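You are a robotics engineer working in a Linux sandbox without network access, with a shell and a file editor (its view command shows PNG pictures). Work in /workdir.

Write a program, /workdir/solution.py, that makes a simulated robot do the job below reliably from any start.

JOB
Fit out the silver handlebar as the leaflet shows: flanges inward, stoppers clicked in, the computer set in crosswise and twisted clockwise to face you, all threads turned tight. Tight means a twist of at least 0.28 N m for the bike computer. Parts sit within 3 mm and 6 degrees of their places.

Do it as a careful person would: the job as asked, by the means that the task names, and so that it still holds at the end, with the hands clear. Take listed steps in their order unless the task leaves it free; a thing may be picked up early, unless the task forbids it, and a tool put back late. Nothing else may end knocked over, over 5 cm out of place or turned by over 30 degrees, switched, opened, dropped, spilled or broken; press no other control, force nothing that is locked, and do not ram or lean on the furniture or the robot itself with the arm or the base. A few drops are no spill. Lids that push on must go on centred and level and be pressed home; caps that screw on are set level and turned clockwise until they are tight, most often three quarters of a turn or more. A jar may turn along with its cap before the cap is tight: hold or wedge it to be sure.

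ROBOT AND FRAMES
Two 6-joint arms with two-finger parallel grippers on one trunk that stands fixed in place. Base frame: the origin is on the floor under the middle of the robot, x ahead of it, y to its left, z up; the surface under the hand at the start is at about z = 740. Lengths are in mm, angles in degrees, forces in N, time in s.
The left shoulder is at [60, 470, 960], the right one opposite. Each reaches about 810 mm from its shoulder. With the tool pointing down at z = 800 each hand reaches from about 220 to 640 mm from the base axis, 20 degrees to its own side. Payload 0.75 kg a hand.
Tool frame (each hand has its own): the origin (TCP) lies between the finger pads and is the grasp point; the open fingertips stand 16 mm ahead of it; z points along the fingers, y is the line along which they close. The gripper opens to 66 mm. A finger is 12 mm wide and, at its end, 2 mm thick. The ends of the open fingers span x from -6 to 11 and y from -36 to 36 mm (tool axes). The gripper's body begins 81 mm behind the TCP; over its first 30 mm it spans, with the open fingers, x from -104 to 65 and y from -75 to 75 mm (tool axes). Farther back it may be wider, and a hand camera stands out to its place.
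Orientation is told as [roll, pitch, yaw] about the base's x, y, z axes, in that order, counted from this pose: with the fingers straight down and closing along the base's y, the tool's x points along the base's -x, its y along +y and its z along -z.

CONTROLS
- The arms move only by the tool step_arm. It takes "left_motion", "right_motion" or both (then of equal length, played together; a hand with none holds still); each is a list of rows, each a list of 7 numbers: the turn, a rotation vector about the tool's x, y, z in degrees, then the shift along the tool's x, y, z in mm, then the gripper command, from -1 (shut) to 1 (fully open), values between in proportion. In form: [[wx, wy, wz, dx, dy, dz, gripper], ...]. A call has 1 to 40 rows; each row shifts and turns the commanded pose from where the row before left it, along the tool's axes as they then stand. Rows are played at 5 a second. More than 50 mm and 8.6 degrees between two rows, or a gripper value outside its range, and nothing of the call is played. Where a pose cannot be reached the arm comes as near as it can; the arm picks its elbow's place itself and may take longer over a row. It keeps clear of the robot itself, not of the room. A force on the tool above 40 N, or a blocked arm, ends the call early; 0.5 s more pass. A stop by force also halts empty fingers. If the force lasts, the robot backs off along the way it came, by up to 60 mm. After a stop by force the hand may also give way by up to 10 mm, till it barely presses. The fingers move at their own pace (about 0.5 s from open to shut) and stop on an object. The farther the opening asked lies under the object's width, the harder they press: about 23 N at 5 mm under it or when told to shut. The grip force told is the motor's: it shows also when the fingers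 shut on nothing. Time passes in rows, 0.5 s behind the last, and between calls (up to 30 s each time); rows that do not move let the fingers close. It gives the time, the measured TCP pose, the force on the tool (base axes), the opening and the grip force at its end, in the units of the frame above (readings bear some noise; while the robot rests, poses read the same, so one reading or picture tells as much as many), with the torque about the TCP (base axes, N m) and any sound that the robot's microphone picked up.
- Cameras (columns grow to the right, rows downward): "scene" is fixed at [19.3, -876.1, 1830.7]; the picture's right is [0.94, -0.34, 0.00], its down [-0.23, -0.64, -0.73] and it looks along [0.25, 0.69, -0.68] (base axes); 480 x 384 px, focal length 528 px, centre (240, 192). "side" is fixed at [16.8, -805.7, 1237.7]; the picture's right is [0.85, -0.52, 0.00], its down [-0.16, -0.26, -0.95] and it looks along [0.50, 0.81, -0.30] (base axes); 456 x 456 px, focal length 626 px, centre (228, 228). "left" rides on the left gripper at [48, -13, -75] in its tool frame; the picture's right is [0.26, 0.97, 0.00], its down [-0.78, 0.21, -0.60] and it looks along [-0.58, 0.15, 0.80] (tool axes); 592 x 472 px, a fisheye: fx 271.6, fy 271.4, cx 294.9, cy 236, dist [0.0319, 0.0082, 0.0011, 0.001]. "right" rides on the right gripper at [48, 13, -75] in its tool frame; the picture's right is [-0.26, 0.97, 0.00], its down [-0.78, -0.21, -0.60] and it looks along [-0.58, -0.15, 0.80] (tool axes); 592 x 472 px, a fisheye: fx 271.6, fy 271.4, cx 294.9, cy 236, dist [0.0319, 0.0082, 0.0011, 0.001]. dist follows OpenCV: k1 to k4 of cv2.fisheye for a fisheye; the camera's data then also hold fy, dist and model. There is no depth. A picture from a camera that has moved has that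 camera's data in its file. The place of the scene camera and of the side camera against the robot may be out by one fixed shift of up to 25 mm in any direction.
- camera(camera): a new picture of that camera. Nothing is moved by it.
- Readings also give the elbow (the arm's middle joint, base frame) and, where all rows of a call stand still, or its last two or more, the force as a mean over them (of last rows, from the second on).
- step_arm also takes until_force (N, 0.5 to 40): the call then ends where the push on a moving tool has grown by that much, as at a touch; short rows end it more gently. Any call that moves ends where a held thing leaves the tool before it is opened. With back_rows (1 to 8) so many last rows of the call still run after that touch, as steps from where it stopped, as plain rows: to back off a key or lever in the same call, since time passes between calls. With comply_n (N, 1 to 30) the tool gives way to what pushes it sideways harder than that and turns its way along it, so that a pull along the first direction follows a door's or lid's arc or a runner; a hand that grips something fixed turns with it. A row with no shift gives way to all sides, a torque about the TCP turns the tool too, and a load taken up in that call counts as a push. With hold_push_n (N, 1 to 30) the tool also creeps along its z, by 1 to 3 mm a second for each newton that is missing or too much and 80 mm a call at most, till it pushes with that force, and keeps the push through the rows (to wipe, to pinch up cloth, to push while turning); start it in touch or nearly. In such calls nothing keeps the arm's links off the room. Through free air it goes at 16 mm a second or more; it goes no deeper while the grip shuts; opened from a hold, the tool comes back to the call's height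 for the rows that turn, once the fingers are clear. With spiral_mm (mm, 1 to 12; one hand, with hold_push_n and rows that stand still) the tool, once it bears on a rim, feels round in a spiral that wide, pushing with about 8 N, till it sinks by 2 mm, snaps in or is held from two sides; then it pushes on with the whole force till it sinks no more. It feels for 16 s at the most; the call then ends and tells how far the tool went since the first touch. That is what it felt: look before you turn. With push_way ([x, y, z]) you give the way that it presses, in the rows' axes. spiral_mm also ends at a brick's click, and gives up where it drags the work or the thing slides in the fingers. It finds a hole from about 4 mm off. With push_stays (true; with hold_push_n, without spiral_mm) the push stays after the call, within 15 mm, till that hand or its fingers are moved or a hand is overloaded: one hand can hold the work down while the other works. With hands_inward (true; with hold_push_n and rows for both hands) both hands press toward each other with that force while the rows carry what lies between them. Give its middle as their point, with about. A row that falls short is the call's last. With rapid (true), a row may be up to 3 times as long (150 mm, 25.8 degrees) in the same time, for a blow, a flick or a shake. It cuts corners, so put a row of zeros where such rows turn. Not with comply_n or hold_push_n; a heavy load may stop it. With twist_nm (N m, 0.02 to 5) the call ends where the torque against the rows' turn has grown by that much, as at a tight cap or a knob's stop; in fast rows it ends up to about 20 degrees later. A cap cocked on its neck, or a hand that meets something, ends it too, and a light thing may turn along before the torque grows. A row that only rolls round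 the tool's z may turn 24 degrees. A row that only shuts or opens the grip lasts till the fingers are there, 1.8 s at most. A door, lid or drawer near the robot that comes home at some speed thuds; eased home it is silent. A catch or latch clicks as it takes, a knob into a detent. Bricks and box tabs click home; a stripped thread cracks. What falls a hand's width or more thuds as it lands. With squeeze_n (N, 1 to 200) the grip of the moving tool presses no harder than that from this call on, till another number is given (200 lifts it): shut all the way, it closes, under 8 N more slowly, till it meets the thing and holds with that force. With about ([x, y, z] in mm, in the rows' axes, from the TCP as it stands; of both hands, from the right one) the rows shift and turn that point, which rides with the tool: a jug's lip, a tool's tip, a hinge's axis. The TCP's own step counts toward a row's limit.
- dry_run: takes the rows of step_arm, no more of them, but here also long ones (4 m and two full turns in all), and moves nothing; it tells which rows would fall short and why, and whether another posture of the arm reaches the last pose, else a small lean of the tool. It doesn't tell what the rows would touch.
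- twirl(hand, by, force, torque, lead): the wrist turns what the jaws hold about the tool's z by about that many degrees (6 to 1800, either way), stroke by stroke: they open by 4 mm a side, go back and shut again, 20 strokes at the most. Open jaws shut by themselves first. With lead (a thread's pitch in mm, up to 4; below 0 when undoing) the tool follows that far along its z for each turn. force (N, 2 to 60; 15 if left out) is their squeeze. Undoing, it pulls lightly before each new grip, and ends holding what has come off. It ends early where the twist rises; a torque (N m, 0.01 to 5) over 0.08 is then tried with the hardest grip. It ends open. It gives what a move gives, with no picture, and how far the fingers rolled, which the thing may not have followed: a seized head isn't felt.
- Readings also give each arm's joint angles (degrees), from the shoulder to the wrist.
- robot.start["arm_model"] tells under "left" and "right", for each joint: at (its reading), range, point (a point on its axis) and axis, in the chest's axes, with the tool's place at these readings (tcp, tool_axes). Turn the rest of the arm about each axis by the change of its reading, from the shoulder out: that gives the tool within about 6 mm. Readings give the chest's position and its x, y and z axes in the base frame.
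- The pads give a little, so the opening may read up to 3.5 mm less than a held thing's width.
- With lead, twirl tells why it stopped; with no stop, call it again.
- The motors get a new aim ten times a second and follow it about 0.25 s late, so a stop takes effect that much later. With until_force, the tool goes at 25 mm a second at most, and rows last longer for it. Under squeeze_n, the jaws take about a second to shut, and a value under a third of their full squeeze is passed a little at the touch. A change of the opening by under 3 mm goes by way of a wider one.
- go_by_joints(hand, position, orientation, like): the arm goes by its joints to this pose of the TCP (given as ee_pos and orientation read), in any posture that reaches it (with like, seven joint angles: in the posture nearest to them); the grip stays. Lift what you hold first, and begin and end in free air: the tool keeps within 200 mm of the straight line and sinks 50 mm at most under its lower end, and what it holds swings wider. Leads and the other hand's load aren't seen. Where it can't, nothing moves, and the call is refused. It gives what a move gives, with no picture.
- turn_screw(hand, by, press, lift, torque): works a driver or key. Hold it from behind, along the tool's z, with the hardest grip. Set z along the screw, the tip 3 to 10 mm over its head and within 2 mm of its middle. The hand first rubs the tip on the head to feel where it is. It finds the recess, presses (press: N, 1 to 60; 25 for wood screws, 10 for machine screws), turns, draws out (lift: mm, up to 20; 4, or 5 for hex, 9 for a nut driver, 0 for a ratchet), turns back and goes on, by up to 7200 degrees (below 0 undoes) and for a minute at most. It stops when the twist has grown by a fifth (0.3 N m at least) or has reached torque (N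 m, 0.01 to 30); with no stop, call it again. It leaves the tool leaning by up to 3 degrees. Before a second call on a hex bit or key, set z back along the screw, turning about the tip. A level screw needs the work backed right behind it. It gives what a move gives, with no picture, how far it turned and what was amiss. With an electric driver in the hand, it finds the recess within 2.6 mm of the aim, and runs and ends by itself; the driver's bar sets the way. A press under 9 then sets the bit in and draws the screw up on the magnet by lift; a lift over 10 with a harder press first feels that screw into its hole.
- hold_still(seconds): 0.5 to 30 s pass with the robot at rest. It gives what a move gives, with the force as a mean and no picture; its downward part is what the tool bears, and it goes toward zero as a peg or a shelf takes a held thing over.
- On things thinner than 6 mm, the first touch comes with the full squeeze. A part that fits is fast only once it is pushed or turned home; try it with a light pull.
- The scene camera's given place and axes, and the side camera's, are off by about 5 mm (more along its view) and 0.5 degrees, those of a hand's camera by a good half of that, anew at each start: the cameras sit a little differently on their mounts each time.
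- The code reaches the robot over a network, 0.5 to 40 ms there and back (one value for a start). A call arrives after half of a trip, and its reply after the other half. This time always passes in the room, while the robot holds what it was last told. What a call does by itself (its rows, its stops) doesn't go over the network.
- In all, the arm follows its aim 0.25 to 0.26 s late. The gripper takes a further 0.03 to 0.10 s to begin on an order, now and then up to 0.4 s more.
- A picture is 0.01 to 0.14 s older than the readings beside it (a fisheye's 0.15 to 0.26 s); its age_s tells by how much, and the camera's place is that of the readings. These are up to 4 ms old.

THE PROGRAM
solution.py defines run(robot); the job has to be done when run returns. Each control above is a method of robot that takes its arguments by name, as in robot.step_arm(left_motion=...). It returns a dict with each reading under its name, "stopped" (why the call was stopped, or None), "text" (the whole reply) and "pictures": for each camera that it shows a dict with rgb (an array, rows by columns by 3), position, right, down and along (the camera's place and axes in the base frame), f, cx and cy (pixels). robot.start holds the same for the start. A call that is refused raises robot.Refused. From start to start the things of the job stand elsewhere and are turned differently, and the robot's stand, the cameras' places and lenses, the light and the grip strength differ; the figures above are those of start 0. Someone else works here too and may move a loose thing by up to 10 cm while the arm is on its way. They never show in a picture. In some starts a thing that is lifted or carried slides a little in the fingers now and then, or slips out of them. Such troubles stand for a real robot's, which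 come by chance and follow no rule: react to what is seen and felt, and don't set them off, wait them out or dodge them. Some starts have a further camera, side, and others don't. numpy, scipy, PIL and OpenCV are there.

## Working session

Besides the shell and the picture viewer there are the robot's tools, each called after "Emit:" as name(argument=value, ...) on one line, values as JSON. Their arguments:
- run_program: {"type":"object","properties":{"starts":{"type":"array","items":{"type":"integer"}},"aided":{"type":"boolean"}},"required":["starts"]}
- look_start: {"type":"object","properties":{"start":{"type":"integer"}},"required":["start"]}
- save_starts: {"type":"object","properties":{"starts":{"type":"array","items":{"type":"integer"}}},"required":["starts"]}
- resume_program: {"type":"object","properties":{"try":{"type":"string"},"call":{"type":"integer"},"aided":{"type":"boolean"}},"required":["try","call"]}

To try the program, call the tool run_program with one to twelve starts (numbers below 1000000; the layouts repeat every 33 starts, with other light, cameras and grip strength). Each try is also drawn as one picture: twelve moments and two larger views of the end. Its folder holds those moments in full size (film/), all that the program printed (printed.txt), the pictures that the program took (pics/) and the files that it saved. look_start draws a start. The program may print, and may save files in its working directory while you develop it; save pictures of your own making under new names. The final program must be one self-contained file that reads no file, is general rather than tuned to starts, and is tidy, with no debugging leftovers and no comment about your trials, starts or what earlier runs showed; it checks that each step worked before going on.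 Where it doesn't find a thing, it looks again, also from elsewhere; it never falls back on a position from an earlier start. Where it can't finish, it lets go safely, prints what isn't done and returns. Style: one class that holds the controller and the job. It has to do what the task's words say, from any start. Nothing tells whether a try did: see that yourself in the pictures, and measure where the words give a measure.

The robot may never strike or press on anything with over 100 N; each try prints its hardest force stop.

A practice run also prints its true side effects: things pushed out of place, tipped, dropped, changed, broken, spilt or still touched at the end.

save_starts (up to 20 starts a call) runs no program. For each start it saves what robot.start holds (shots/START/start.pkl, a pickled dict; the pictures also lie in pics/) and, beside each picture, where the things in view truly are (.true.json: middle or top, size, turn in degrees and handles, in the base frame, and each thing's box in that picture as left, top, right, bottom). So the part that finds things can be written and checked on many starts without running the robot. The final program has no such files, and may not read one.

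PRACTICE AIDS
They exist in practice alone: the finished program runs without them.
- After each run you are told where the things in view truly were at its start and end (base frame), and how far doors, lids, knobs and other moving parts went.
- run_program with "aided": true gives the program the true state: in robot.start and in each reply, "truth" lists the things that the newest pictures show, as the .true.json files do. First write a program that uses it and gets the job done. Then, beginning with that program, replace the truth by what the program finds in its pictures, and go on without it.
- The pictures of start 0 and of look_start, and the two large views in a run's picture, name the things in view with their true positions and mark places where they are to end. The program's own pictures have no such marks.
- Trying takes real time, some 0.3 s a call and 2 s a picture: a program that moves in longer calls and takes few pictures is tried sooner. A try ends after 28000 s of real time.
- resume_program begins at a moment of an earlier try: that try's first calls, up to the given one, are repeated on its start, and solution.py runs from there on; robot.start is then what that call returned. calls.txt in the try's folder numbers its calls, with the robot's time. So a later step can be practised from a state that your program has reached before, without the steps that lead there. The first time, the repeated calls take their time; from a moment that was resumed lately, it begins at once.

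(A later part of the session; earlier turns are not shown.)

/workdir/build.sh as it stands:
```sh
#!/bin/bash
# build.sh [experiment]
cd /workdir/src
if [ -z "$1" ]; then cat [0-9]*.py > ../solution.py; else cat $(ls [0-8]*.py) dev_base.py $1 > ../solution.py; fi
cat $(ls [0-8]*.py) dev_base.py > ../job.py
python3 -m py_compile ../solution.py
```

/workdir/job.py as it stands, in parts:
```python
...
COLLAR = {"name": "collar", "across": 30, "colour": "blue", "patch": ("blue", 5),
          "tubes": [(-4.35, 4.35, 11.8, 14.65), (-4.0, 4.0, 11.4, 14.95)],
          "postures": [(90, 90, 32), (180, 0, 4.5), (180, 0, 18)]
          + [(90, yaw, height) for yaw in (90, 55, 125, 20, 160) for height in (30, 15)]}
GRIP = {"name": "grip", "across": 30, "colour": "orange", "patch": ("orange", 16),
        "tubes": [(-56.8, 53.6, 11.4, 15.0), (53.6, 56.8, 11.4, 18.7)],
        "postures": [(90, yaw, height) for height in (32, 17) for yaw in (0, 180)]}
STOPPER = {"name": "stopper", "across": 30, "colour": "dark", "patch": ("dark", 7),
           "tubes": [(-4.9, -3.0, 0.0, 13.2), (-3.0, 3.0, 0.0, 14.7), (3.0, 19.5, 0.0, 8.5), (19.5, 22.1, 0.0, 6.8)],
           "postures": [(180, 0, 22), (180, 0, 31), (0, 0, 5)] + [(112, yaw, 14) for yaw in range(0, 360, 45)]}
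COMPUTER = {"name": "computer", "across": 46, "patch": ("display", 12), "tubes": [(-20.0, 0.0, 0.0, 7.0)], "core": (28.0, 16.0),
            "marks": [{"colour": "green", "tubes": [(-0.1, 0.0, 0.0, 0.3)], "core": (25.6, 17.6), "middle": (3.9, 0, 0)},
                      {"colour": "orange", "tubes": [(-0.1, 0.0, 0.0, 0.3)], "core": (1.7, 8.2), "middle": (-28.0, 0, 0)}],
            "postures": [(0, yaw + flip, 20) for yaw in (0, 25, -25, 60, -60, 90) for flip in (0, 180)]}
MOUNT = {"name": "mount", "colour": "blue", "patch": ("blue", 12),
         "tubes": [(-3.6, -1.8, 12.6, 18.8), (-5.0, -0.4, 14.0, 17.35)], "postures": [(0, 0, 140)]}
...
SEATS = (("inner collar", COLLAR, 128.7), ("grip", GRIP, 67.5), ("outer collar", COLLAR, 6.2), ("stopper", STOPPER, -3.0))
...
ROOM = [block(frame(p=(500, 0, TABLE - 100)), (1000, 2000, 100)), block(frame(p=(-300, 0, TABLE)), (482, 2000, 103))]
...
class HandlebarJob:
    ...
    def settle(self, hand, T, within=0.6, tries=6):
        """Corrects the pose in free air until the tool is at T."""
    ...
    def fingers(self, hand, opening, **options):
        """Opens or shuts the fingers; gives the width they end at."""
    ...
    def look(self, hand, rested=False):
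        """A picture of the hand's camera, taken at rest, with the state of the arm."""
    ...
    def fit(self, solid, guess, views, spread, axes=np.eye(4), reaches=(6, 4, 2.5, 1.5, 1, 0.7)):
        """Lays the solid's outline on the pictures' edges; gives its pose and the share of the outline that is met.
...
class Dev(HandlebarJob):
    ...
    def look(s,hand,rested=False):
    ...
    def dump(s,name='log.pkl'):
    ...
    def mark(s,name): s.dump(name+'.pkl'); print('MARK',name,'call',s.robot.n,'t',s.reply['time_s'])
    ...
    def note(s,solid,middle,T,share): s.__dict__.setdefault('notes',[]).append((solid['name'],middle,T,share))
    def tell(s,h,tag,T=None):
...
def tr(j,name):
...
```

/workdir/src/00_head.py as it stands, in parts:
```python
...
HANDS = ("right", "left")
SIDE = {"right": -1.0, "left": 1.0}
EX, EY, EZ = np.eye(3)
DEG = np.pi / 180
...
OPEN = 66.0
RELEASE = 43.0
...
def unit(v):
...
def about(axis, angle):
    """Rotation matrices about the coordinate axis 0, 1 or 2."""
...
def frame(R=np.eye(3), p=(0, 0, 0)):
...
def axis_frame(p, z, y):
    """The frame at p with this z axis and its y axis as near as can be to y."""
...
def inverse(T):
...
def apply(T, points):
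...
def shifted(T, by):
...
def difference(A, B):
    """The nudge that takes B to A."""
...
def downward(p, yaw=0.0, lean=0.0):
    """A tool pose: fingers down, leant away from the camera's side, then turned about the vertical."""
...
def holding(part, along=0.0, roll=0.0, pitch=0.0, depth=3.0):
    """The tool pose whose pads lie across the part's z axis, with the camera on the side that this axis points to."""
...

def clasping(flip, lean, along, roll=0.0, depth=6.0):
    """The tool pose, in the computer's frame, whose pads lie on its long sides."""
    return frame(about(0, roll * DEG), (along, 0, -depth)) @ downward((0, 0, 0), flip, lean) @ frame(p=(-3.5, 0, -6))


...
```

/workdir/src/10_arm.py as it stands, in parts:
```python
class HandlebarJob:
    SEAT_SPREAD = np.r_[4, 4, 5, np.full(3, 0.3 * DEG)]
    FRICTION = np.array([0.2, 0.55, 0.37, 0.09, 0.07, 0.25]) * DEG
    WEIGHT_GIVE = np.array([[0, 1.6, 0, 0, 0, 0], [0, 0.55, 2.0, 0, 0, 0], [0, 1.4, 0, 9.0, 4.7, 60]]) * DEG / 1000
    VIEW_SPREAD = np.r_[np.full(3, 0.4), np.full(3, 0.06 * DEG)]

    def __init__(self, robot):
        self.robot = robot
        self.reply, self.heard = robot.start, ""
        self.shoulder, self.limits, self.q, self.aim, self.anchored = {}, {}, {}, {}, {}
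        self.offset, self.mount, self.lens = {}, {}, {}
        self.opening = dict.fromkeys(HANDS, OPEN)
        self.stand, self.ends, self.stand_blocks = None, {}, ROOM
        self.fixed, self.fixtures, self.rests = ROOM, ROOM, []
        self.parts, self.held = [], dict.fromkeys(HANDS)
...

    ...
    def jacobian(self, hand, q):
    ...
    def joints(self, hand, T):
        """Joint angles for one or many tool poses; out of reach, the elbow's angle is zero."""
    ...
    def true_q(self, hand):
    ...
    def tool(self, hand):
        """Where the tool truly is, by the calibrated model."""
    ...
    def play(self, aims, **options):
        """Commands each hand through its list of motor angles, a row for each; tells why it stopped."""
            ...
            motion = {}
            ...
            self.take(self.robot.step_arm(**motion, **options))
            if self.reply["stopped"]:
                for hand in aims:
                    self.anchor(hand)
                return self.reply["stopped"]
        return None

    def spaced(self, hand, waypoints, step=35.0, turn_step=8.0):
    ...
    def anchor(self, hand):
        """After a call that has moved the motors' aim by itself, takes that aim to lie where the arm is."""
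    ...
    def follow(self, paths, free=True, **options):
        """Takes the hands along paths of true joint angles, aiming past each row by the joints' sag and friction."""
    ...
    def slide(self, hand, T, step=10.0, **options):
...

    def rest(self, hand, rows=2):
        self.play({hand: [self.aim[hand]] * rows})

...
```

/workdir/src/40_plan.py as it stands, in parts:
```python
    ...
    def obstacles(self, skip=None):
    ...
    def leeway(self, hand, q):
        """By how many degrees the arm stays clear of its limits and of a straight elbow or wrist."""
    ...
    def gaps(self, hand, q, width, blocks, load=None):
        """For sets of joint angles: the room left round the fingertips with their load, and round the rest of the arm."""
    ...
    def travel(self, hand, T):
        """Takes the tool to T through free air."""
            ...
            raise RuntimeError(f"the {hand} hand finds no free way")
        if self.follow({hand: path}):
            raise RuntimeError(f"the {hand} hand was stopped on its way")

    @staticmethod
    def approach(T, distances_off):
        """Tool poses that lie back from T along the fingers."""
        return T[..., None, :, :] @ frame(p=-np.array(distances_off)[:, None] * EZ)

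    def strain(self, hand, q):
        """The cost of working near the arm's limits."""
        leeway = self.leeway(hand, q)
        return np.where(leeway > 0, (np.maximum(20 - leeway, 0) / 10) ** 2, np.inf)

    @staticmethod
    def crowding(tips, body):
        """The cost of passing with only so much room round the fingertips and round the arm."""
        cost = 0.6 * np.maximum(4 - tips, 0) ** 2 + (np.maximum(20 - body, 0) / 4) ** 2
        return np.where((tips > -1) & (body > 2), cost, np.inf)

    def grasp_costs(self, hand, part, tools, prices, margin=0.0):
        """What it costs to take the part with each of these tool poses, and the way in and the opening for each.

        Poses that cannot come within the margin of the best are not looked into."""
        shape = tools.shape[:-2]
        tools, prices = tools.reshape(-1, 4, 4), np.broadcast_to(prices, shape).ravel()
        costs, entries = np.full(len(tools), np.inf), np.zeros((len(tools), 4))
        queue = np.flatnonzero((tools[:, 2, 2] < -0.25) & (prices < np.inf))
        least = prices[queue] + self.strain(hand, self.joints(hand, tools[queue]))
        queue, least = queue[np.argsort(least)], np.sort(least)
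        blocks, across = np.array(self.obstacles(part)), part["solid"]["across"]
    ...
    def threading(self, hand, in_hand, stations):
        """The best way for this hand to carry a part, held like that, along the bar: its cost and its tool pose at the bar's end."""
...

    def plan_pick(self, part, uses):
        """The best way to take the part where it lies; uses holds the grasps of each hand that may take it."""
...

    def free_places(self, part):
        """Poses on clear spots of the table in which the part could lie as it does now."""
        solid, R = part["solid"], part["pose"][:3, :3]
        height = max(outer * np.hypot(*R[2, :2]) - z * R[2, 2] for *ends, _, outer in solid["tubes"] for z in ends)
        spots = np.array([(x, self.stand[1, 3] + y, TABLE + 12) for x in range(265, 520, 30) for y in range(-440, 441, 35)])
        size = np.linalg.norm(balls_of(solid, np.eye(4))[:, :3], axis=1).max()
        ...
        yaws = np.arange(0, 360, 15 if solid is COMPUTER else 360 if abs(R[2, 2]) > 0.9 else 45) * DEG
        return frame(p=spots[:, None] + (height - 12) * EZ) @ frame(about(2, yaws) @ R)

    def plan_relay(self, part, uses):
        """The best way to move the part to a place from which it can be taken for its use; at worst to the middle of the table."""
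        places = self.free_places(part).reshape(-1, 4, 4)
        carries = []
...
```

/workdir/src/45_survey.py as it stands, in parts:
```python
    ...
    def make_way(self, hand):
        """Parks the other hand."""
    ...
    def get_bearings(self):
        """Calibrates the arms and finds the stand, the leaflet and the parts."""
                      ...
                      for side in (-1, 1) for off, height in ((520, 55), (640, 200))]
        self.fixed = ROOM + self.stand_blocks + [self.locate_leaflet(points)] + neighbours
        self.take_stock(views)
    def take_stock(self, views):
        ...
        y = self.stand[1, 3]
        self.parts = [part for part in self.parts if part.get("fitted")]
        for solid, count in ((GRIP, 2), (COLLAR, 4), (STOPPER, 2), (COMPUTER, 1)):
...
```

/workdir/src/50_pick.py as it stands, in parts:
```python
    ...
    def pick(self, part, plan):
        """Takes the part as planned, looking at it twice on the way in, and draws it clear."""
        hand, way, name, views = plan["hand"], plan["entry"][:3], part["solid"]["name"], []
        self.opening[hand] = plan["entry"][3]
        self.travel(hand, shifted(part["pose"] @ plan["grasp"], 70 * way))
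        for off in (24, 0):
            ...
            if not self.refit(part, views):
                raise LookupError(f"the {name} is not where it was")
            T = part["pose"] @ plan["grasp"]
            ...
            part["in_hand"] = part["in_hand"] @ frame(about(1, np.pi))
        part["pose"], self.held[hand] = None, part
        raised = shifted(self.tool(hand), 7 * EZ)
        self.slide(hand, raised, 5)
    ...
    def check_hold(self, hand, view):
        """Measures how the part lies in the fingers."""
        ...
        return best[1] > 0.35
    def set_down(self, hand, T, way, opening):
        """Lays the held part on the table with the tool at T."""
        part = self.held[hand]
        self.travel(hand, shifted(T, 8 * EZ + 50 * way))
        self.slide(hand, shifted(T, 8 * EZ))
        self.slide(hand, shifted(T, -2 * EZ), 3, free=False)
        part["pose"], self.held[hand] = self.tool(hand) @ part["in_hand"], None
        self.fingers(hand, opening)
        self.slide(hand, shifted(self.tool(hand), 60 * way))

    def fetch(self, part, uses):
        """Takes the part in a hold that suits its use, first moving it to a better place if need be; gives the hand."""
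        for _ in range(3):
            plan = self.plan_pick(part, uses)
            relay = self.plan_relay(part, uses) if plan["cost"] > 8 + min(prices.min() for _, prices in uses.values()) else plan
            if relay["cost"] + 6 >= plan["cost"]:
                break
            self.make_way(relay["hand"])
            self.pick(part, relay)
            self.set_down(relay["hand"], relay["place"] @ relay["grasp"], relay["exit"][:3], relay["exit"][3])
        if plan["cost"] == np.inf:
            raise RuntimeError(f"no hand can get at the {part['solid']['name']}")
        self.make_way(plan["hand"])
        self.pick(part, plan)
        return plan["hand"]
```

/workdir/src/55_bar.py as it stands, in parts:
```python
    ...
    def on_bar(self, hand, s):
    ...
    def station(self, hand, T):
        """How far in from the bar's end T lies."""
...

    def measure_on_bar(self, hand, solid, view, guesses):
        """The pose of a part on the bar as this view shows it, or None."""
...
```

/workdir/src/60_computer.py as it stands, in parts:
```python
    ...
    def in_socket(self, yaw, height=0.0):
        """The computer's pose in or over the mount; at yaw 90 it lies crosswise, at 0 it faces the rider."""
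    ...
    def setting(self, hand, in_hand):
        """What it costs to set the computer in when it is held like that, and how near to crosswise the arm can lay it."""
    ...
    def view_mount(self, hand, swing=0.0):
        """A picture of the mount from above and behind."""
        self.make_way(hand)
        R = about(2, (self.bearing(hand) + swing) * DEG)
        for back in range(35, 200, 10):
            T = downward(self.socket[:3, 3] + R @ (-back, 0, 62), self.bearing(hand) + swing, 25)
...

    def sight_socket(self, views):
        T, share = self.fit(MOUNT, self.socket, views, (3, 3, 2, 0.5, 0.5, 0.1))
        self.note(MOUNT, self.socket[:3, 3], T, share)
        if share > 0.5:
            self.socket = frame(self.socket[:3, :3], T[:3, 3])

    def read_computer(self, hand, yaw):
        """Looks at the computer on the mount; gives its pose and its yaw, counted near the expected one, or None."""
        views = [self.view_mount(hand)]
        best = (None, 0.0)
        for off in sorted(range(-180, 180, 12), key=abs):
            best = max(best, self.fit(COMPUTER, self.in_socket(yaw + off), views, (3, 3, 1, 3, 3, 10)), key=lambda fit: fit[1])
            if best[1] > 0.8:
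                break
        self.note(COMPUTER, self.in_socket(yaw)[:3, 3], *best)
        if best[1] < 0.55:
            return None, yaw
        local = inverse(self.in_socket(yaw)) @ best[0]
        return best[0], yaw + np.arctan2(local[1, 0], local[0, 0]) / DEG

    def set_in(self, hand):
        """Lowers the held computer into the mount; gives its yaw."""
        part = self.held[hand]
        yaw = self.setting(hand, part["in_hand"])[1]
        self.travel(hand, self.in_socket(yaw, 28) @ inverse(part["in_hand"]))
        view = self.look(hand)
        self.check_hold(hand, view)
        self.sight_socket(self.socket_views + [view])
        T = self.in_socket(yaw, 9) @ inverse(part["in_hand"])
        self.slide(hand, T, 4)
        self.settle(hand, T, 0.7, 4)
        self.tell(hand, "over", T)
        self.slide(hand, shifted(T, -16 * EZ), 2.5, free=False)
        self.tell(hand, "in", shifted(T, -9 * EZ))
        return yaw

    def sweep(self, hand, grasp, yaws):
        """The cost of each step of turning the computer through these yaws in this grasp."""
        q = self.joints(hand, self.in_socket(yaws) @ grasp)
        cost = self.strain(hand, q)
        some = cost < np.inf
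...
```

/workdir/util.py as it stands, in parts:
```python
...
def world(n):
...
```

```bash
cd /workdir; cp -r src src_bak1; python3 - <<'E'
import re
def sub(f,a,b):
    s=open('src/'+f).read(); assert s.count(a)==1,(f,a,s.count(a)); open('src/'+f,'w').write(s.replace(a,b))
sub('10_arm.py','''    WEIGHT_GIVE =''','''    STIFFNESS = np.array([80, 150, 150, 70, 85, 11]) * 1000.0
    WEIGHT_GIVE =''')
sub('10_arm.py','''        self.stand, self.ends, self.stand_blocks = None, {}, ROOM
''','''        self.stand, self.socket, self.ends, self.stand_blocks = None, None, {}, ROOM
''')
sub('10_arm.py','''            if self.reply["stopped"]:
                for hand in aims:
                    self.anchor(hand)
                return self.reply["stopped"]
        return None
''','''            for hand in aims if self.reply["stopped"] else ():
                self.anchor(hand)
            for hand, part in self.held.items():
                if part is not None and self.reply[hand + "_width"] < part["solid"]["across"] / 2:
                    self.held[hand] = None
                    raise RuntimeError(f"the {part['solid']['name']} slipped out of the {hand} hand")
            if self.reply["stopped"]:
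                break
        return self.reply["stopped"]
''')
sub('10_arm.py','''    def rest(self, hand, rows=2):''','''    def press(self, hand, T, force, at):
        """Has the tool, which something holds back at T, bear on it at that point with this force and no other."""
        q = self.joints(hand, T)
        give = self.jacobian(hand, q).T @ np.r_[force, np.cross(at - T[:3, 3], force)] / self.STIFFNESS
        return self.follow({hand: q + give * np.linspace(0, 1, 5)[:, None]}, free=False)

    def relax(self, hand):
        """Takes the load off the arm where it stands."""
        self.slide(hand, self.tool(hand), free=False)

    def feel_in(self, hand, way, push, spiral):
        """Feels for a hole in a spiral while pushing this way."""
        way = [float(v) for v in way @ self.tool(hand)[:3, :3]]
        self.play({hand: [self.aim[hand]] * 3}, hold_push_n=push, spiral_mm=spiral, push_way=way)
        self.anchor(hand)

    def rest(self, hand, rows=2):''')
sub('40_plan.py','''        if self.follow({hand: path}):
            raise RuntimeError(f"the {hand} hand was stopped on its way")
''','''        if self.follow({hand: path}) or np.abs(goal - self.true_q(hand)).max() > 6 * DEG:
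            raise RuntimeError(f"the {hand} hand was stopped on its way")
''')
s=open('src/40_plan.py').read()
a=s.index('    @staticmethod\n    def holds'); b=s.index('    def plan_pick')
s=s[:a]+'''    @staticmethod
    def holds(solid):
        """Ways to hold the part, as the tool's pose in its frame, each with its price."""
        if solid is COMPUTER:
            return [(clasping(flip, lean, along, roll, 6 - abs(roll) / 4), (along / 20) ** 2 + abs(roll) / 2)
                    for flip in (0, 180) for lean in (-40, -20, 0, 20, 32, 40, 46, 52) for along in (-24, -12, 0, 12, 24) for roll in (0, -12, 12)]
        if solid is GRIP:
            ways = [(along, pitch, depth, ((along - 30) / 28) ** 2 + (pitch / 25) ** 2 + (depth - 3) / 4)
                    for along in (-25, 0, 18, 32) for pitch in (-20, 0, 20, 40) for depth in (3, 7, 10) if along < 32 or pitch >= 0]
        elif solid is COLLAR:
            ways = [(-1, pitch, depth, ((pitch - 10) / 25) ** 2 + ((depth - 3) / 4) ** 2)
                    for pitch in (-45, -20, 0, 12, 28, 45, 60) for depth in (3, 5, 7, 10)]
        else:
            ways = [(along, pitch, depth, ((pitch - 45) / 25) ** 2 + abs(depth - 7) / 4 + price)
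                    for pitch in (-20, 0, 12, 28, 45, 60) for depth in (3, 7, 10) for along, price in ((max(flush(pitch, depth), -6), 0), (0, 6))]
        return [(holding(np.eye(4), along, 0, pitch, depth), price) for along, pitch, depth, price in ways]

    def grasps(self, solid, price_of):
        """Tool poses in the part's frame with their prices, to which price_of adds what each hold costs later on."""
        holds = self.holds(solid)
        turns = frame(about(2, np.arange(0, 360, 360 if solid is COMPUTER else 6) * DEG))
        turns = np.vstack([turns, frame(about(1, np.pi)) @ turns]) if solid is COLLAR else turns
        prices = [price + price_of(inverse(hold)) for hold, price in holds]
        return np.vstack([turns @ hold for hold, _ in holds]), np.repeat(prices, len(turns))

'''+s[b:]
open('src/40_plan.py','w').write(s)
sub('00_head.py','''def clasping(''','''def flush(pitch, depth):
    """Where along a collar or a stopper's head the pads lie when no finger stands out ahead of it."""
    sin, cos = np.sin(pitch * DEG), np.cos(pitch * DEG)
    return 4.3 - max(6 * cos + (15 - depth) * sin, (11.5 - 0.24 * depth) * cos - 8 * sin)


def clasping(''')
E
./build.sh e8.py; cat > t11.py <<'E'
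from util import *
import time
for n in map(int,sys.argv[1:]):
    j=world(n); j.offset={h:np.zeros(6) for h in HANDS}; out=[]; t=time.time()
    for h in HANDS:
        for k,(name,solid,seat) in enumerate(SEATS):
            front=solid['tubes'][-1][1]
            uses={h:j.grasps(solid,lambda ih:j.threading(h,ih,np.linspace(-front-25,seat,3))[0])}
            free=sorted([p for p in j.parts if p['solid'] is solid and p['pose'] is not None],key=lambda p:-SIDE[h]*p['pose'][1,3])[:2 if k==0 else 1]
            if not free: out.append('none'); continue
            plans=[j.plan_pick(p,uses) for p in free]; i=int(np.argmin([p['cost'] for p in plans])); p=plans[i]; ih=inverse(p['grasp'])
            o='%.0f'%p['cost']
            if p['cost']>10:
                o+='(r%.0f p%.0f d%.0f)'%(j.plan_relay(free[i],uses)['cost'],np.arcsin(ih[2,2])/DEG,ih[2,3])
            out.append(o); free[i]['pose']=None
        out.append('|')
    print(n,*out,'%.0fs'%(time.time()-t),flush=True)
E
(python3 t11.py $(seq 0 16) > o1.txt &  python3 t11.py $(seq 17 32) > o2.txt; wait); cat o1.txt o2.txt
```

```text
0 5 5 8 0 | 3 1 1 0 | 2s
1 4 1 1 0 | 4 6 6 inf(r8 p-20 d1) | 2s
2 3 1 1 0 | 3 2 6 0 | 1s
3 3 1 1 2 | 4 2 1 0 | 2s
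4 3 1 1 0 | 4 1 2 0 | 2s
5 4 1 1 0 | 4 1 1 0 | 2s
6 6 4 13(r22 p-12 d10) 0 | 4 1 1 0 | 8s
7 3 2 1 0 | 4 3 3 0 | 2s
8 8 12(r13 p-0 d10) 12(r16 p-0 d10) 0 | 3 1 1 0 | 12s
9 3 1 1 0 | 3 1 1 0 | 1s
10 4 1 1 0 | 4 5 17(r26 p-0 d10) 0 | 6s
11 3 1 1 0 | 3 2 1 0 | 2s
12 3 1 1 0 | 2 3 5 0 | 2s
13 4 1 1 0 | 4 1 1 0 | 2s
14 3 1 1 0 | 4 25(r26 p-0 d10) 12(r18 p-0 d10) 0 | 12s
15 4 1 1 0 | 4 1 2 0 | 1s
16 8 22(r23 p-0 d10) 20(r29 p-0 d10) 0 | 3 1 1 0 | 12s
17 4 4 16(r23 p12 d10) 1 | 4 1 1 0 | 6s
18 3 1 1 0 | 2 2 1 0 | 2s
19 4 1 1 0 | 8 17(r18 p-0 d10) 23(r31 p-0 d10) 0 | 11s
20 4 1 1 0 | 4 1 1 0 | 1s
21 4 1 1 0 | 5 22(r25 p-0 d10) 19(r32 p-0 d10) 24(r0 p28 d12) | 13s
22 3 1 1 0 | 3 4 17(r22 p-28 d10) 0 | 8s
23 4 2 4 0 | 4 7 1 0 | 2s
24 4 1 1 0 | 4 17(r18 p-0 d10) 32(r47 p-0 d10) 0 | 5s
25 9 22(r23 p-0 d10) 14(r23 p-0 d10) 0 | 4 1 1 0 | 12s
26 23(r39 p-0 d10) 27(r30 p-0 d10) 32(r47 p-0 d10) 0 | 4 15(r16 p-0 d10) 9 0 | 18s
27 8 11(r12 p-0 d10) 12(r18 p-0 d10) 0 | 4 17(r18 p-0 d10) 8 0 | 15s
28 4 1 1 0 | 4 1 1 1 | 1s
29 5 20(r21 p-0 d10) 23(r38 p-0 d10) 0 | 4 1 1 0 | 8s
30 5 15(r16 p-0 d10) 19(r34 p-0 d10) 0 | 4 1 1 1 | 6s
31 3 1 1 0 | 3 15(r16 p-0 d10) 24(r39 p-0 d10) 0 | 5s
32 4 1 1 0 | 4 12(r13 p-0 d10) 9 0 | 4s
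```

```bash
cd /workdir; python3 - <<'E'
s=open('src/50_pick.py').read()
a=s.index('    def set_down')
s=s[:a].rstrip()+'''

    def set_down(self, hand, T, way, opening):
        """Lays the held part down with the tool at T."""
        part = self.held[hand]
        self.travel(hand, shifted(T, 8 * EZ + 50 * way))
        self.slide(hand, shifted(T, 8 * EZ))
        self.slide(hand, shifted(T, -2 * EZ), 3, free=False)
        part["pose"], self.held[hand] = self.tool(hand) @ part["in_hand"], None
        self.fingers(hand, opening)
        self.slide(hand, shifted(self.tool(hand), 60 * way))

    def lay_aside(self, hand):
        """Puts the held part back where it came from, or else on a clear spot of the table."""
        part = self.held[hand]
        places = np.vstack([[part["origin"]], self.free_places(part, part["origin"])])
        tools = places @ inverse(part["in_hand"])
        costs, exits = self.grasp_costs(hand, part, tools, 40.0 * (np.arange(len(tools)) > 0))
        if costs.min() == np.inf:
            raise RuntimeError(f"there is no place for the {part['solid']['name']}")
        self.set_down(hand, tools[costs.argmin()], exits[costs.argmin(), :3], exits[costs.argmin(), 3])

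    def stage(self, part, uses):
        """Plans a pick that suits the part's use, first moving the part to a better place if need be."""
        bearable = min(prices.min() for _, prices in uses.values()) + (8 if part["solid"] in (STOPPER, COMPUTER) else 40)
        for _ in range(4):
            plan = self.plan_pick(part, uses)
            relay = self.plan_relay(part, uses) if plan["cost"] > bearable else plan
            if part["solid"] is COMPUTER and min(plan["cost"], relay["cost"]) > bearable and self.swivel(part):
                continue
            if relay["cost"] + 6 >= plan["cost"]:
                break
            self.pick(part, relay)
            self.set_down(relay["hand"], relay["place"] @ relay["grasp"], relay["exit"][:3], relay["exit"][3])
        else:
            plan = self.plan_pick(part, uses)
        if plan["cost"] == np.inf:
            raise RuntimeError(f"no hand can get at the {part['solid']['name']}")
        return plan
'''
s=s.replace('''        self.opening[hand] = plan["entry"][3]
        self.travel''','''        self.make_way(hand)
        self.opening[hand] = plan["entry"][3]
        self.travel''').replace('LookupError','RuntimeError').replace('''        part["pose"], self.held[hand] = None, part
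''','''        part["origin"], part["pose"], self.held[hand] = part["pose"], None, part
''')
open('src/50_pick.py','w').write(s)
def sub(f,a,b):
    s=open('src/'+f).read(); assert s.count(a)==1,(f,a,s.count(a)); open('src/'+f,'w').write(s.replace(a,b))
sub('40_plan.py','''    def free_places(self, part):
        """Poses on clear spots of the table in which the part could lie as it does now."""
        solid, R = part["solid"], part["pose"][:3, :3]''','''    def free_places(self, part, pose):
        """Poses on clear spots of the table in which the part could lie as it does in this pose."""
        solid, R = part["solid"], pose[:3, :3]''')
sub('40_plan.py','''        return frame(p=spots[:, None] + (height - 12) * EZ) @ frame(about(2, yaws) @ R)''','''        return (frame(p=spots[:, None] + (height - 12) * EZ) @ frame(about(2, yaws) @ R)).reshape(-1, 4, 4)''')
sub('40_plan.py','self.free_places(part).reshape(-1, 4, 4)','self.free_places(part, part["pose"])')
sub('40_plan.py','for y in range(-440, 441, 35)','for y in range(-385, 386, 35)')
sub('45_survey.py','''        self.fixed = ROOM''','''        self.socket = self.stand
        self.fixed = ROOM''')
sub('45_survey.py','''part.get("fitted")]''','''"seat" in part]''')

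s=open('src/55_bar.py').read()
a=s.index('    def measure_on_bar')
s=s[:a]+'''    def locate_on_bar(self, hand, part):
        """Measures where on the bar a part sits, from here and else from other sides; gives its station."""
        shape = dict(part["solid"], shaft=11.1, tubes=part["solid"]["tubes"][:2])
        near, views = self.station(hand, part["pose"]), []
        for roll in (None, 20, -20):
            if roll:
                self.opening[hand] = OPEN
                self.travel(hand, self.approach(holding(part["pose"], -25, roll, 15), [55])[0])
            views = views[-1:] + [self.look(hand)]
            T, share = max((self.fit(shape, self.on_bar(hand, near + off), views, (1.5, 1.5, 5, 0.7, 0.7, 0.1), self.ends[hand], (4, 2.5, 1.5, 1, 0.7))
                            for off in (0, -5, -10, -18, 5)), key=lambda fit: fit[1])
            self.note(shape, part["pose"][:3, 3], T, share)
            if share > (0.4 if roll else 0.55):
                part["pose"] = axis_frame(T[:3, 3], self.ends[hand][:3, 2], EZ)
                return self.station(hand, T)
        self.parts = [other for other in self.parts if other is not part]
        raise RuntimeError(f"the {part['solid']['name']} is not on the bar")

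    def carried(self, hand):
        """The held part's pose."""
        return self.tool(hand) @ self.held[hand]["in_hand"]

    def thread(self, hand, seat):
        """Carries the held part to the bar's end and feels it on."""
        part, axis = self.held[hand], self.ends[hand][:3, 2]
        front = part["solid"]["tubes"][-1][1]
        for spiral in (4, 4, 6, 8):
            cost, T = self.threading(hand, part["in_hand"], np.linspace(-front - 25, seat, 3))
            if cost == np.inf:
                break
            self.travel(hand, shifted(T, (-front - 20) * axis))
            aim = T @ part["in_hand"]
            self.check_hold(hand, self.look(hand))
            T = shifted(aim @ inverse(part["in_hand"]), (-front - 5) * axis)
            if self.leeway(hand, self.joints(hand, T)) < 0 or np.abs(difference(T, self.tool(hand))[3:]).max() > 10 * DEG:
                continue
            self.slide(hand, T, 4)
            self.settle(hand, T, 0.8, 2)
            self.tell(hand, "pre", T)
            self.feel_in(hand, axis, 6, spiral)
            self.tell(hand, "spiral", T)
            self.check_hold(hand, self.look(hand))
            tip = apply(inverse(self.ends[hand]) @ self.carried(hand), front * EZ)
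            print("   tip", tip)
            if tip[2] > (4.5 if part["solid"] is COLLAR else 8) and np.hypot(*tip[:2]) < 5:
                return
            self.slide(hand, shifted(self.tool(hand), -(18 + max(tip[2], 0)) * axis), 5, free=False)
        raise RuntimeError(f"the {part['solid']['name']} does not go on the bar")

    def push_along(self, hand, goal, forces):
        """Slides the held part in along the bar to that station, presses it home with these forces in turn, and lets it go."""
        part, axis = self.held[hand], self.ends[hand][:3, 2]
        front, up = part["solid"]["tubes"][-1][1], self.carried(hand)[:3, 1]

        def lined_up():
            P = self.carried(hand)
            bearing = front - np.clip((self.station(hand, P) + front) / 2, 0, front)
            P = axis_frame(apply(P, bearing * EZ) - bearing * axis, axis, up)
            return self.station(hand, P), P[:3, 3], P @ inverse(part["in_hand"])

        s, at, T = lined_up()
        for _ in range(12):
            before, stroke = s, min(goal - s, 18 if s < 0 else 45)
            if stroke < 2.5:
                break
            self.slide(hand, shifted(T, stroke * axis), 6, free=False)
            self.tell(hand, "stroke %.1f" % (s + stroke - goal), shifted(T, stroke * axis))
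            s, at, T = lined_up()
            if s - before < 0.3 * stroke and goal - s > 5:
                self.press(hand, T, 12 * axis, at)
                self.tell(hand, "unjam", T)
                s, at, T = lined_up()
            if s - before < 1:
                break
        self.heard = ""
        for force in forces:
            self.press(hand, T, force * axis, at)
            s, at, T = lined_up()
            self.tell(hand, "press %d %.1f %s" % (force, s - goal, self.heard), T)
            part["clicked"] = "snap" in self.heard
            if part["clicked"]:
                break
        self.relax(hand)
        part["pose"], self.held[hand] = self.on_bar(hand, self.station(hand, self.carried(hand))), None
        self.fingers(hand, RELEASE)
        self.slide(hand, self.approach(self.tool(hand), [40])[0])

    def regrip(self, hand, part):
        """Takes a part that is on the bar anew, with no finger ahead of it."""
        pitch, depth = (45, 7) if part["solid"] is STOPPER else (12, 3)
        in_hand = inverse(holding(np.eye(4), 25 if part["solid"] is GRIP else flush(pitch, depth) - 0.7, 0, pitch, depth))
        s = self.station(hand, part["pose"])
        cost, T = self.threading(hand, in_hand, np.array([s, part["seat"][1]]))
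        if cost == np.inf:
            raise RuntimeError(f"the {part['solid']['name']} cannot be reached on the bar")
        T = shifted(T, (part["pose"] - self.ends[hand])[:3, 3])
        self.opening[hand] = RELEASE
        self.travel(hand, self.approach(T, [35])[0])
        self.slide(hand, T, 6)
        self.settle(hand, T, 0.8, 2)
        self.fingers(hand, 0)
        part["in_hand"], self.held[hand] = in_hand, part

    def fit_part(self, hand, solid, seat):
        """Puts a part of this kind on its seat, or finishes seating the one that is there."""
        forces = (12, 18, 25) if solid is STOPPER else (7,)
        part = next((part for part in self.parts if part.get("seat") == (hand, seat)), None)
        if part is None:
            lying = sorted((part for part in self.parts if part["solid"] is solid and "seat" not in part), key=lambda part: -SIDE[hand] * part["pose"][1, 3])
            if not lying:
                raise RuntimeError(f"no {solid['name']} was found")
            stations = np.linspace(-solid["tubes"][-1][1] - 25, seat, 3)
            uses = {hand: self.grasps(solid, lambda in_hand: self.threading(hand, in_hand, stations)[0])}
            part = min(lying[:2 if seat == SEATS[0][2] else 1], key=lambda part: self.plan_pick(part, uses)["cost"])
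            self.pick(part, self.stage(part, uses))
            self.thread(hand, seat)
            part["seat"] = hand, seat
            self.push_along(hand, *((seat - 4, ()) if solid is COLLAR else (seat, forces)))
        for _ in range(4):
            gap = seat - self.locate_on_bar(hand, part)
            print("  gap %.1f" % gap, self.notes[-1][3])
            if part.get("clicked") if solid is STOPPER else gap < 2.5 and "clicked" in part:
                return
            self.regrip(hand, part)
            self.push_along(hand, seat, forces)
        raise RuntimeError(f"the {solid['name']} does not go home")
'''
open('src/55_bar.py','w').write(s)

s=open('src/60_computer.py').read()
a=s.index('    def sight_socket')
s='\n'+s[:a]+'''    def sight_socket(self, views):
        T, share = self.fit(MOUNT, self.socket, views, (3, 3, 2, 0.5, 0.5, 0.1))
        self.note(MOUNT, self.socket[:3, 3], T, share)
        if share > 0.5:
            self.socket = frame(self.socket[:3, :3], T[:3, 3])

    def read_computer(self, hand, part):
        """Looks at the computer on the mount; gives its yaw and how far it is from sitting in the socket."""
        yaw, views = part["yaw"], []
        for swing in (0, 20, -20):
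            views.append(self.view_mount(hand, swing))
            best = (None, 0.0)
            for off in sorted(range(-180, 180, 12), key=abs):
                best = max(best, self.fit(COMPUTER, self.in_socket(yaw + off), views, (3, 3, 1, 3, 3, 10)), key=lambda fit: fit[1])
                if best[1] > 0.8:
                    break
            self.note(COMPUTER, self.in_socket(yaw)[:3, 3], *best)
            if best[1] > 0.55:
                local = inverse(self.in_socket(yaw)) @ best[0]
                part["pose"], part["yaw"] = best[0], yaw + np.arctan2(local[1, 0], local[0, 0]) / DEG
                print("  read %.1f" % part["yaw"], local[:3, 3], local[:2, 2] / DEG, best[1], tr(self, "bike computer"))
                return part["yaw"], np.linalg.norm(local[:3, 3])
        self.parts = [other for other in self.parts if other is not part]
        raise RuntimeError("the computer is not on the mount")

    def set_in(self, hand, views):
        """Lowers the held computer into the mount, as near to crosswise as the arm can, and lets it go."""
        part = self.held[hand]
        for spiral in (3, 4, 6):
            cost, yaw = self.setting(hand, part["in_hand"])
            if cost == np.inf:
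                break
            self.travel(hand, self.in_socket(yaw, 28) @ inverse(part["in_hand"]))
            views = views + [self.look(hand)]
            self.check_hold(hand, views[-1])
            self.sight_socket(views)
            T = self.in_socket(yaw, 8) @ inverse(part["in_hand"])
            if self.leeway(hand, self.joints(hand, T)) < -2:
                continue
            self.slide(hand, T, 4)
            self.settle(hand, T, 0.7, 4)
            self.tell(hand, "over", T)
            self.slide(hand, shifted(T, -14 * EZ), 2.5, free=False)
            self.tell(hand, "in", shifted(T, -8 * EZ))
            if self.carried(hand)[2, 3] - self.in_socket(0)[2, 3] > 1.3:
                self.feel_in(hand, -EZ, 3, spiral)
                self.tell(hand, "felt", shifted(T, -8 * EZ))
            self.relax(hand)
            if np.abs(self.carried(hand) - self.in_socket(0))[:3, 3].max() < 2.5:
                part["seat"], part["yaw"], part["pose"] = "mount", yaw, self.in_socket(yaw)
                return self.let_go(hand)
            self.slide(hand, shifted(T, 20 * EZ), 5)
        raise RuntimeError("the computer does not go into the mount")

    def let_go(self, hand):
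        """Releases the computer on the mount and draws the hand away."""
        self.held[hand] = None
        self.fingers(hand, OPEN)
        self.slide(hand, shifted(self.tool(hand), 28 * unit(EZ - self.tool(hand)[:3, 2])))

    def sweep(self, hand, grasp, yaws):
        """The cost of each step of turning the computer through these yaws in this grasp."""
        q = self.joints(hand, self.in_socket(yaws) @ grasp)
        cost = self.strain(hand, q)
        some = cost < np.inf
        if some.any():
            cost[some] += self.crowding(*self.gaps(hand, q[some], 56, self.fixtures)) / 4
        return cost

    def plan_twist(self):
        """The hand and the grasp that turn the computer to its stop best, and the highest yaw at which they can take it."""
        yaws, plans = np.arange(-6, 97, 4.0), []
        for hand in HANDS:
            for lean in (30, 38, 42, 46):
                for along in (-12, -26):
                    for roll in (0, -7, 7, -13, 13):
                        grasp = clasping(0, lean, along, roll, 7 - abs(roll) / 4)
                        cost = np.maximum.accumulate(self.sweep(hand, grasp, yaws))
                        highest = yaws[cost <= max(cost[6] + 1, 3)].max()
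                        plans.append((cost[6] + (roll / 10) ** 2 + (along / 30) ** 2 - highest / 60, hand, grasp, highest))
        cost, *plan = min(plans, key=lambda plan: plan[0])
        if cost == np.inf:
            raise RuntimeError("no hand can twist the computer")
        return plan

    def twist(self, hand, part, grasp):
        """Takes the computer in the mount and turns it clockwise against its stop; tells whether it is tight."""
        self.make_way(hand)
        self.opening[hand] = OPEN
        T = self.in_socket(part["yaw"]) @ grasp
        self.travel(hand, shifted(T, 32 * unit(EZ - T[:3, 2])))
        self.slide(hand, T, 5)
        self.settle(hand, T, 1.0, 3)
        self.tell(hand, "pinch", T)
        self.fingers(hand, 0)
        part["in_hand"], self.held[hand] = inverse(grasp), part
        yaws = np.arange(part["yaw"], -13, -1.5)
        path = self.joints(hand, self.in_socket(yaws, -4) @ grasp)
        path = path[np.minimum.accumulate(self.leeway(hand, path)) > -3]
        quick, torque = np.count_nonzero(yaws > 6), 0.0
        for rows in [path[:quick:2]] * (quick > 0) + list(path[quick:, None]):
            self.follow({hand: rows}, free=False)
            local = inverse(self.socket) @ self.carried(hand)
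            part["yaw"], torque = np.arctan2(local[1, 0], local[0, 0]) / DEG, self.reply[hand + "_wrist_torque"][2]
            print("   tw %.1f" % part["yaw"], local[:3, 3], self.reply[hand + "_wrist_torque"], self.reply[hand + "_force"], self.reply[hand + "_width"])
            if torque > 0.7:
                break
        self.relax(hand)
        self.let_go(hand)
        return torque > 0.55

    @staticmethod
    def pushing(poses, sense, end, heading, lean, off=0.0):
        """Tool poses whose shut fingertips lie that far off the long side that turns the computer this way, near this end."""
        across = np.abs(poses[..., :3, 1] @ about(2, heading * DEG)[:, 1])
        out = -sense * end * (23 + off + 2 * across)
        point = poses[..., :3, 3] + 24 * end * poses[..., :3, 0] + out[..., None] * poses[..., :3, 1] - 5 * EZ
        return frame(downward((0, 0, 0), heading, lean)[:3, :3], point) @ frame(p=(2, 0, -15))

    def plan_nudge(self, part, pose, by):
        """The best push of a fingertip that turns the computer from this pose by that angle, or as far as one push goes."""
        sense, blocks = np.sign(by), self.obstacles(part)
        turns = np.linspace(0, by, int(abs(by) / 3) + 2)[:26]
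        poses = pose @ frame(about(2, turns * DEG))
        plans = [{"cost": np.inf}]
        for hand in HANDS:
            x, y, _ = pose[:3, 3] - self.shoulder[hand]
            for end in (-1, 1):
                for heading in np.arctan2(y, x) / DEG + np.arange(-45, 46, 15):
                    slant = np.arccos(sense * end * poses[:, :3, 1] @ about(2, heading * DEG)[:, 0]) / DEG
                    for lean in (20, 28, 36, 44) if slant[0] < 65 else ():
                        q = self.joints(hand, self.pushing(poses, sense, end, heading, lean, np.array([[0], [8]])))
                        cost = (self.strain(hand, q) + self.crowding(*self.gaps(hand, q, 0, blocks)) / 4).max(0)
                        cost = (np.maximum.accumulate(np.where(slant < 65, cost + (slant / 50) ** 2, np.inf)) + np.abs(turns - by) / 4)[1:]
                        plans.append({"cost": cost.min(), "hand": hand, "how": (sense, end, heading, lean), "by": turns[cost.argmin() + 1]})
        return min(plans, key=lambda plan: plan["cost"])

    def nudge(self, part, pose, plan):
        """Turns the computer with a fingertip as planned."""
        if plan["cost"] == np.inf:
            raise RuntimeError("no fingertip can reach the computer")
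        hand, how, by = plan["hand"], plan["how"], plan["by"]
        print("  nudge", plan)
        poses = pose @ frame(about(2, np.r_[np.sign(by) * np.array([-12, -8, -4]), np.linspace(0, by, int(abs(by) / 3) + 2)] * DEG))
        self.make_way(hand)
        self.opening[hand] = 0
        T = self.pushing(pose, *how, 8)
        self.travel(hand, shifted(T, 25 * unit(EZ - T[:3, 2])))
        self.slide(hand, T, 5)
        self.follow({hand: self.joints(hand, self.pushing(poses, *how))})
        self.tell(hand, "pushed", self.pushing(poses[-1], *how))
        part["pose"], T = poses[-1], self.pushing(poses[-1], *how, 8)
        self.slide(hand, T, 4)
        self.slide(hand, shifted(T, 25 * unit(EZ - T[:3, 2])))
        self.opening[hand] = OPEN

    def swivel(self, part):
        """Turns the computer on the table if the fingers then get at it much better; tells whether it did."""
        uses = dict.fromkeys(HANDS, self.grasps(COMPUTER, lambda in_hand: 0))
        pose, best = part["pose"], (self.plan_pick(part, uses)["cost"] - 8, None)
        for by in (30, -30, 50, -50, 70, -70) if best[0] > 0 else ():
            plan = self.plan_nudge(part, pose, by)
            if plan["cost"] < best[0]:
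                part["pose"] = pose @ frame(about(2, plan["by"] * DEG))
                best = min(best, (plan["cost"] + self.plan_pick(part, uses)["cost"], plan), key=lambda entry: entry[0])
        part["pose"] = pose
        if best[1]:
            self.nudge(part, pose, best[1])
        return best[1] is not None

    def turn_to(self, part, low, high, goal):
        """Nudges the computer in the mount toward the goal until its yaw lies between these bounds."""
        for _ in range(10):
            if low <= part["yaw"] <= high:
                return
            by = goal - part["yaw"]
            plan = self.plan_nudge(part, self.in_socket(part["yaw"]), by)
            self.nudge(part, self.in_socket(part["yaw"]), plan)
            part["yaw"] += plan["by"]
            self.read_computer(plan["hand"], part)
        raise RuntimeError("the computer does not turn in the mount")

    def fit_computer(self):
        """Sets the computer in crosswise and twists it tight."""
        part = next((part for part in self.parts if part["solid"] is COMPUTER), None)
        if part is None:
            raise RuntimeError("the computer was not found")
        if "seat" not in part:
            uses = {hand: self.grasps(COMPUTER, lambda in_hand: self.setting(hand, in_hand)[0]) for hand in HANDS}
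            plan = self.stage(part, uses)
            self.opening[plan["hand"]] = OPEN
            views = [self.view_mount(plan["hand"], swing) for swing in (-20, 20)]
            self.sight_socket(views)
            self.pick(part, plan)
            self.mark("held")
            self.set_in(plan["hand"], views)
            self.read_computer(plan["hand"], part)
            self.mark("set")
        self.turn_to(part, 88.5, 96, 90)
        hand, grasp, highest = self.plan_twist()
        self.turn_to(part, -5, highest, highest - 6)
        tight = self.twist(hand, part, grasp)
        yaw, off = self.read_computer(hand, part)
        if not tight or abs(yaw) > 5:
            raise RuntimeError("the computer is not tight")
'''
open('src/60_computer.py','w').write(s)
E
cat > src/e9.py <<'E'
def run(robot):
    j=Dev(robot)
    try: body(j)
    finally: j.dump()
def body(j):
    j.get_bearings(); j.mark('cal'); print([p['solid']['name'][:3] for p in j.parts])
    j.parts=[p for p in j.parts]
    j.fit_computer()
E
./build.sh e9.py; cat > t12.py <<'E'
from util import *
import time
for n in map(int,sys.argv[1:]):
    j=world(n); j.socket=j.stand; j.offset={h:np.zeros(6) for h in HANDS}; t=time.time()
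    j.parts=[p for p in j.parts if p['solid'] is COMPUTER]; c=j.parts[0]; c['pose'][2,3]=760
    h,G,hi=j.plan_twist(); o=[n,j.stand[:2,3],h,hi,np.round(G[:3,2],2),'sw',j.sweep(h,G,np.array([-6,6,18.]))]
    uses={h:j.grasps(COMPUTER,lambda ih:j.setting(h,ih)[0]) for h in HANDS}
    p=j.plan_pick(c,uses); r=j.plan_relay(c,uses); o+=['best %.0f pick %.0f relay %.0f'%(min(u[1].min() for u in uses.values()),p['cost'],r['cost'])]
    hb=min(HANDS,key=lambda h:uses[h][1].min()); y=j.setting(hb,inverse(uses[hb][0][uses[hb][1].argmin()]))[1]; o+=['yaw',y]
    for a,b in ((min(y,80),90),(90,min(hi-6,60))):
        pl=j.plan_nudge(c,j.in_socket(a),b-a); o+=['n %.0f %s %.0f/%.0f'%(pl['cost'],pl.get('hand'),pl.get('by',0),b-a)]
    print(*o,'%.0fs'%(time.time()-t),flush=True)
E
(python3 t12.py 0 3 4 12 11 > o1.txt &  python3 t12.py 5 8 2 1 13 > o2.txt; wait); cat o1.txt o2.txt
```

```text
0 [670.  85.] left 18.0 [ 0.72 -0.16 -0.68] sw [1.28 3.22 6.89] best 14 pick 28 relay 14 yaw -17.0 n 9 left 74/107 n 2 left -72/-78 10s
3 [620.  85.] left 22.0 [ 0.67 -0.09 -0.74] sw [0.04 0.51 1.58] best 10 pick 30 relay 12 yaw 91.0 n 0 left 10/10 n 1 left -74/-74 18s
5 [620. -15.] right 62.0 [ 0.72  0.16 -0.68] sw [4.95 1.29 0.34] best 8 pick 40 relay 9 yaw 59.0 n 1 right 31/31 n 1 left -34/-34 6s
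8 [620. -65.] right 70.0 [ 0.67  0.09 -0.74] sw [1.01 0.11 0.01] best 6 pick 11 relay 6 yaw 75.0 n 0 right 15/15 n 1 right -30/-30 25s
2 [ 620. -115.] right 54.0 [ 0.62  0.   -0.79] sw [0.14 0.   0.  ] best 7 pick 8 relay 7 yaw 43.0 n 0 right 47/47 n 1 right -42/-42 11s
1 [570. -15.] right 82.0 [ 0.67  0.09 -0.74] sw [1.22 0.12 0.  ] best 3 pick 32 relay 5 yaw 87.0 n 0 right 10/10 n 0 left -30/-30 10s
13 [ 570. -115.] right 82.0 [ 0.5   0.   -0.87] sw [0. 0. 0.] best 5 pick inf relay 48 yaw 67.0 n 0 right 23/23 n 0 right -30/-30 4sTraceback (most recent call last):
  File "/workdir/t12.py", line 6, in <module>
    h,G,hi=j.plan_twist(); o=[n,j.stand[:2,3],h,hi,np.round(G[:3,2],2),'sw',j.sweep(h,G,np.array([-6,6,18.]))]
           ~~~~~~~~~~~~^^
  File "/workdir/job.py", line 1421, in plan_twist
    raise RuntimeError("no hand can twist the computer")
RuntimeError: no hand can twist the computer
```

```bash
cd /workdir; cat > t13.py <<'E'
from util import *
for n in (0,3,4,12,11,5):
    j=world(n); j.socket=j.stand; j.offset={h:np.zeros(6) for h in HANDS}
    yaws=np.arange(-6,23,4.); R=[]
    for h in HANDS:
        for lean in (30,34,38,42,46,50,54):
            for along in (-12,-20,-26):
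                for roll in (0,-7,7,-13,13,-17,17):
                    G=clasping(0,lean,along,roll,7-abs(roll)/4); c=j.sweep(h,G,yaws); R.append((c[:5].max()+(roll/10)**2,h,lean,along,roll,c,G))
    R.sort(key=lambda r:r[0]); print(n,j.stand[:2,3])
    for r in R[:3]:
        q=j.joints(r[1],j.in_socket(yaws)@r[6]); print('  ',*r[1:6],'elbow',q[[0,-1],2]/DEG,'gaps',np.array(j.gaps(r[1],q[[0,-1]],56,j.fixtures)).ravel())
E
python3 t13.py
```

```text
0 [670.  85.]
   left 42 -26 -13 [0.27 0.75 1.19 1.53 2.47 4.19  inf  inf] elbow [40.14  0.  ] gaps [13.07  3.39 17.84  4.56]
   left 42 -20 -13 [0.36 0.76 1.31 1.83 2.52 4.49  inf  inf] elbow [37.2  0. ] gaps [11.13  6.05 19.34  6.1 ]
   left 38 -26 -13 [0.44 0.6  0.87 1.44 2.61  inf  inf  inf] elbow [34.25  0.  ] gaps [12.96  2.99 24.4   6.16]
3 [620.  85.]
   left 38 -20 -7 [0.   0.   0.04 0.14 0.36 0.86 1.7  3.85] elbow [47.74 14.55] gaps [ 9.38 12.13 23.53 14.68]
   left 34 -26 -7 [0.   0.01 0.07 0.19 0.46 1.03 1.92  inf] elbow [45.04  9.77] gaps [ 8.26 12.18 27.4  14.63]
   left 38 -26 -7 [0.   0.   0.01 0.1  0.48 1.09 1.88 3.25] elbow [49.98 17.63] gaps [ 8.31 11.23 23.28 12.46]
4 [620.  35.]
   left 38 -26 -13 [0.19 0.33 0.57 1.11 2.23  inf  inf  inf] elbow [38.58  0.  ] gaps [12.96  3.92 24.4   6.71]
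   left 42 -20 -13 [0.17 0.55 1.08 1.59 2.27 3.93  inf  inf] elbow [40.94  0.  ] gaps [11.13  6.84 19.34  6.74]
   left 38 -20 -13 [0.34 0.52 0.82 1.31 2.29  inf  inf  inf] elbow [35.76  0.  ] gaps [11.    7.63 25.8   9.03]
12 [670. -65.]
   right 42 -12 17 [3.   2.03 1.41 1.11 0.96 0.88 0.88 0.94] elbow [17.73 30.08] gaps [ 3.82  7.93 14.65 24.52]
   right 46 -12 13 [5.14 3.66 2.34 1.57 1.21 0.83 0.65 0.55] elbow [16.71 36.01] gaps [ 4.99  8.78  8.22 19.34]
   right 46 -12 17 [4.08 2.99 1.83 1.01 0.76 0.66 0.53 0.5 ] elbow [24.41 37.26] gaps [ 3.89  7.75  7.97 18.87]
11 [ 670. -115.]
   right 42 -12 7 [1.35 0.85 0.45 0.29 0.18 0.11 0.09 0.08] elbow [28.9  42.79] gaps [ 6.46 10.27 15.23 24.33]
   right 42 -26 0 [1.98 1.29 0.95 0.76 0.66 0.59 0.59 0.68] elbow [26.42 48.01] gaps [ 3.11 11.86 13.9  13.47]
   right 38 -20 7 [1.5  0.7  0.42 0.27 0.18 0.13 0.1  0.09] elbow [26.6  40.47] gaps [ 2.28 12.13 20.33 24.09]
5 [620. -15.]
   right 42 -12 17 [2.52 1.58 0.98 0.68 0.51 0.41 0.36 0.34] elbow [20.9  37.53] gaps [ 3.82  7.93 14.65 24.52]
   right 42 -20 13 [4.75 2.66 1.29 0.68 0.45 0.32 0.24 0.2 ] elbow [16.6  39.88] gaps [ 0.96 11.13 13.44 26.73]
   right 46 -12 13 [4.95 3.41 2.08 1.29 0.92 0.54 0.34 0.28] elbow [17.85 41.52] gaps [ 4.99  8.78  8.22 19.34]
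```

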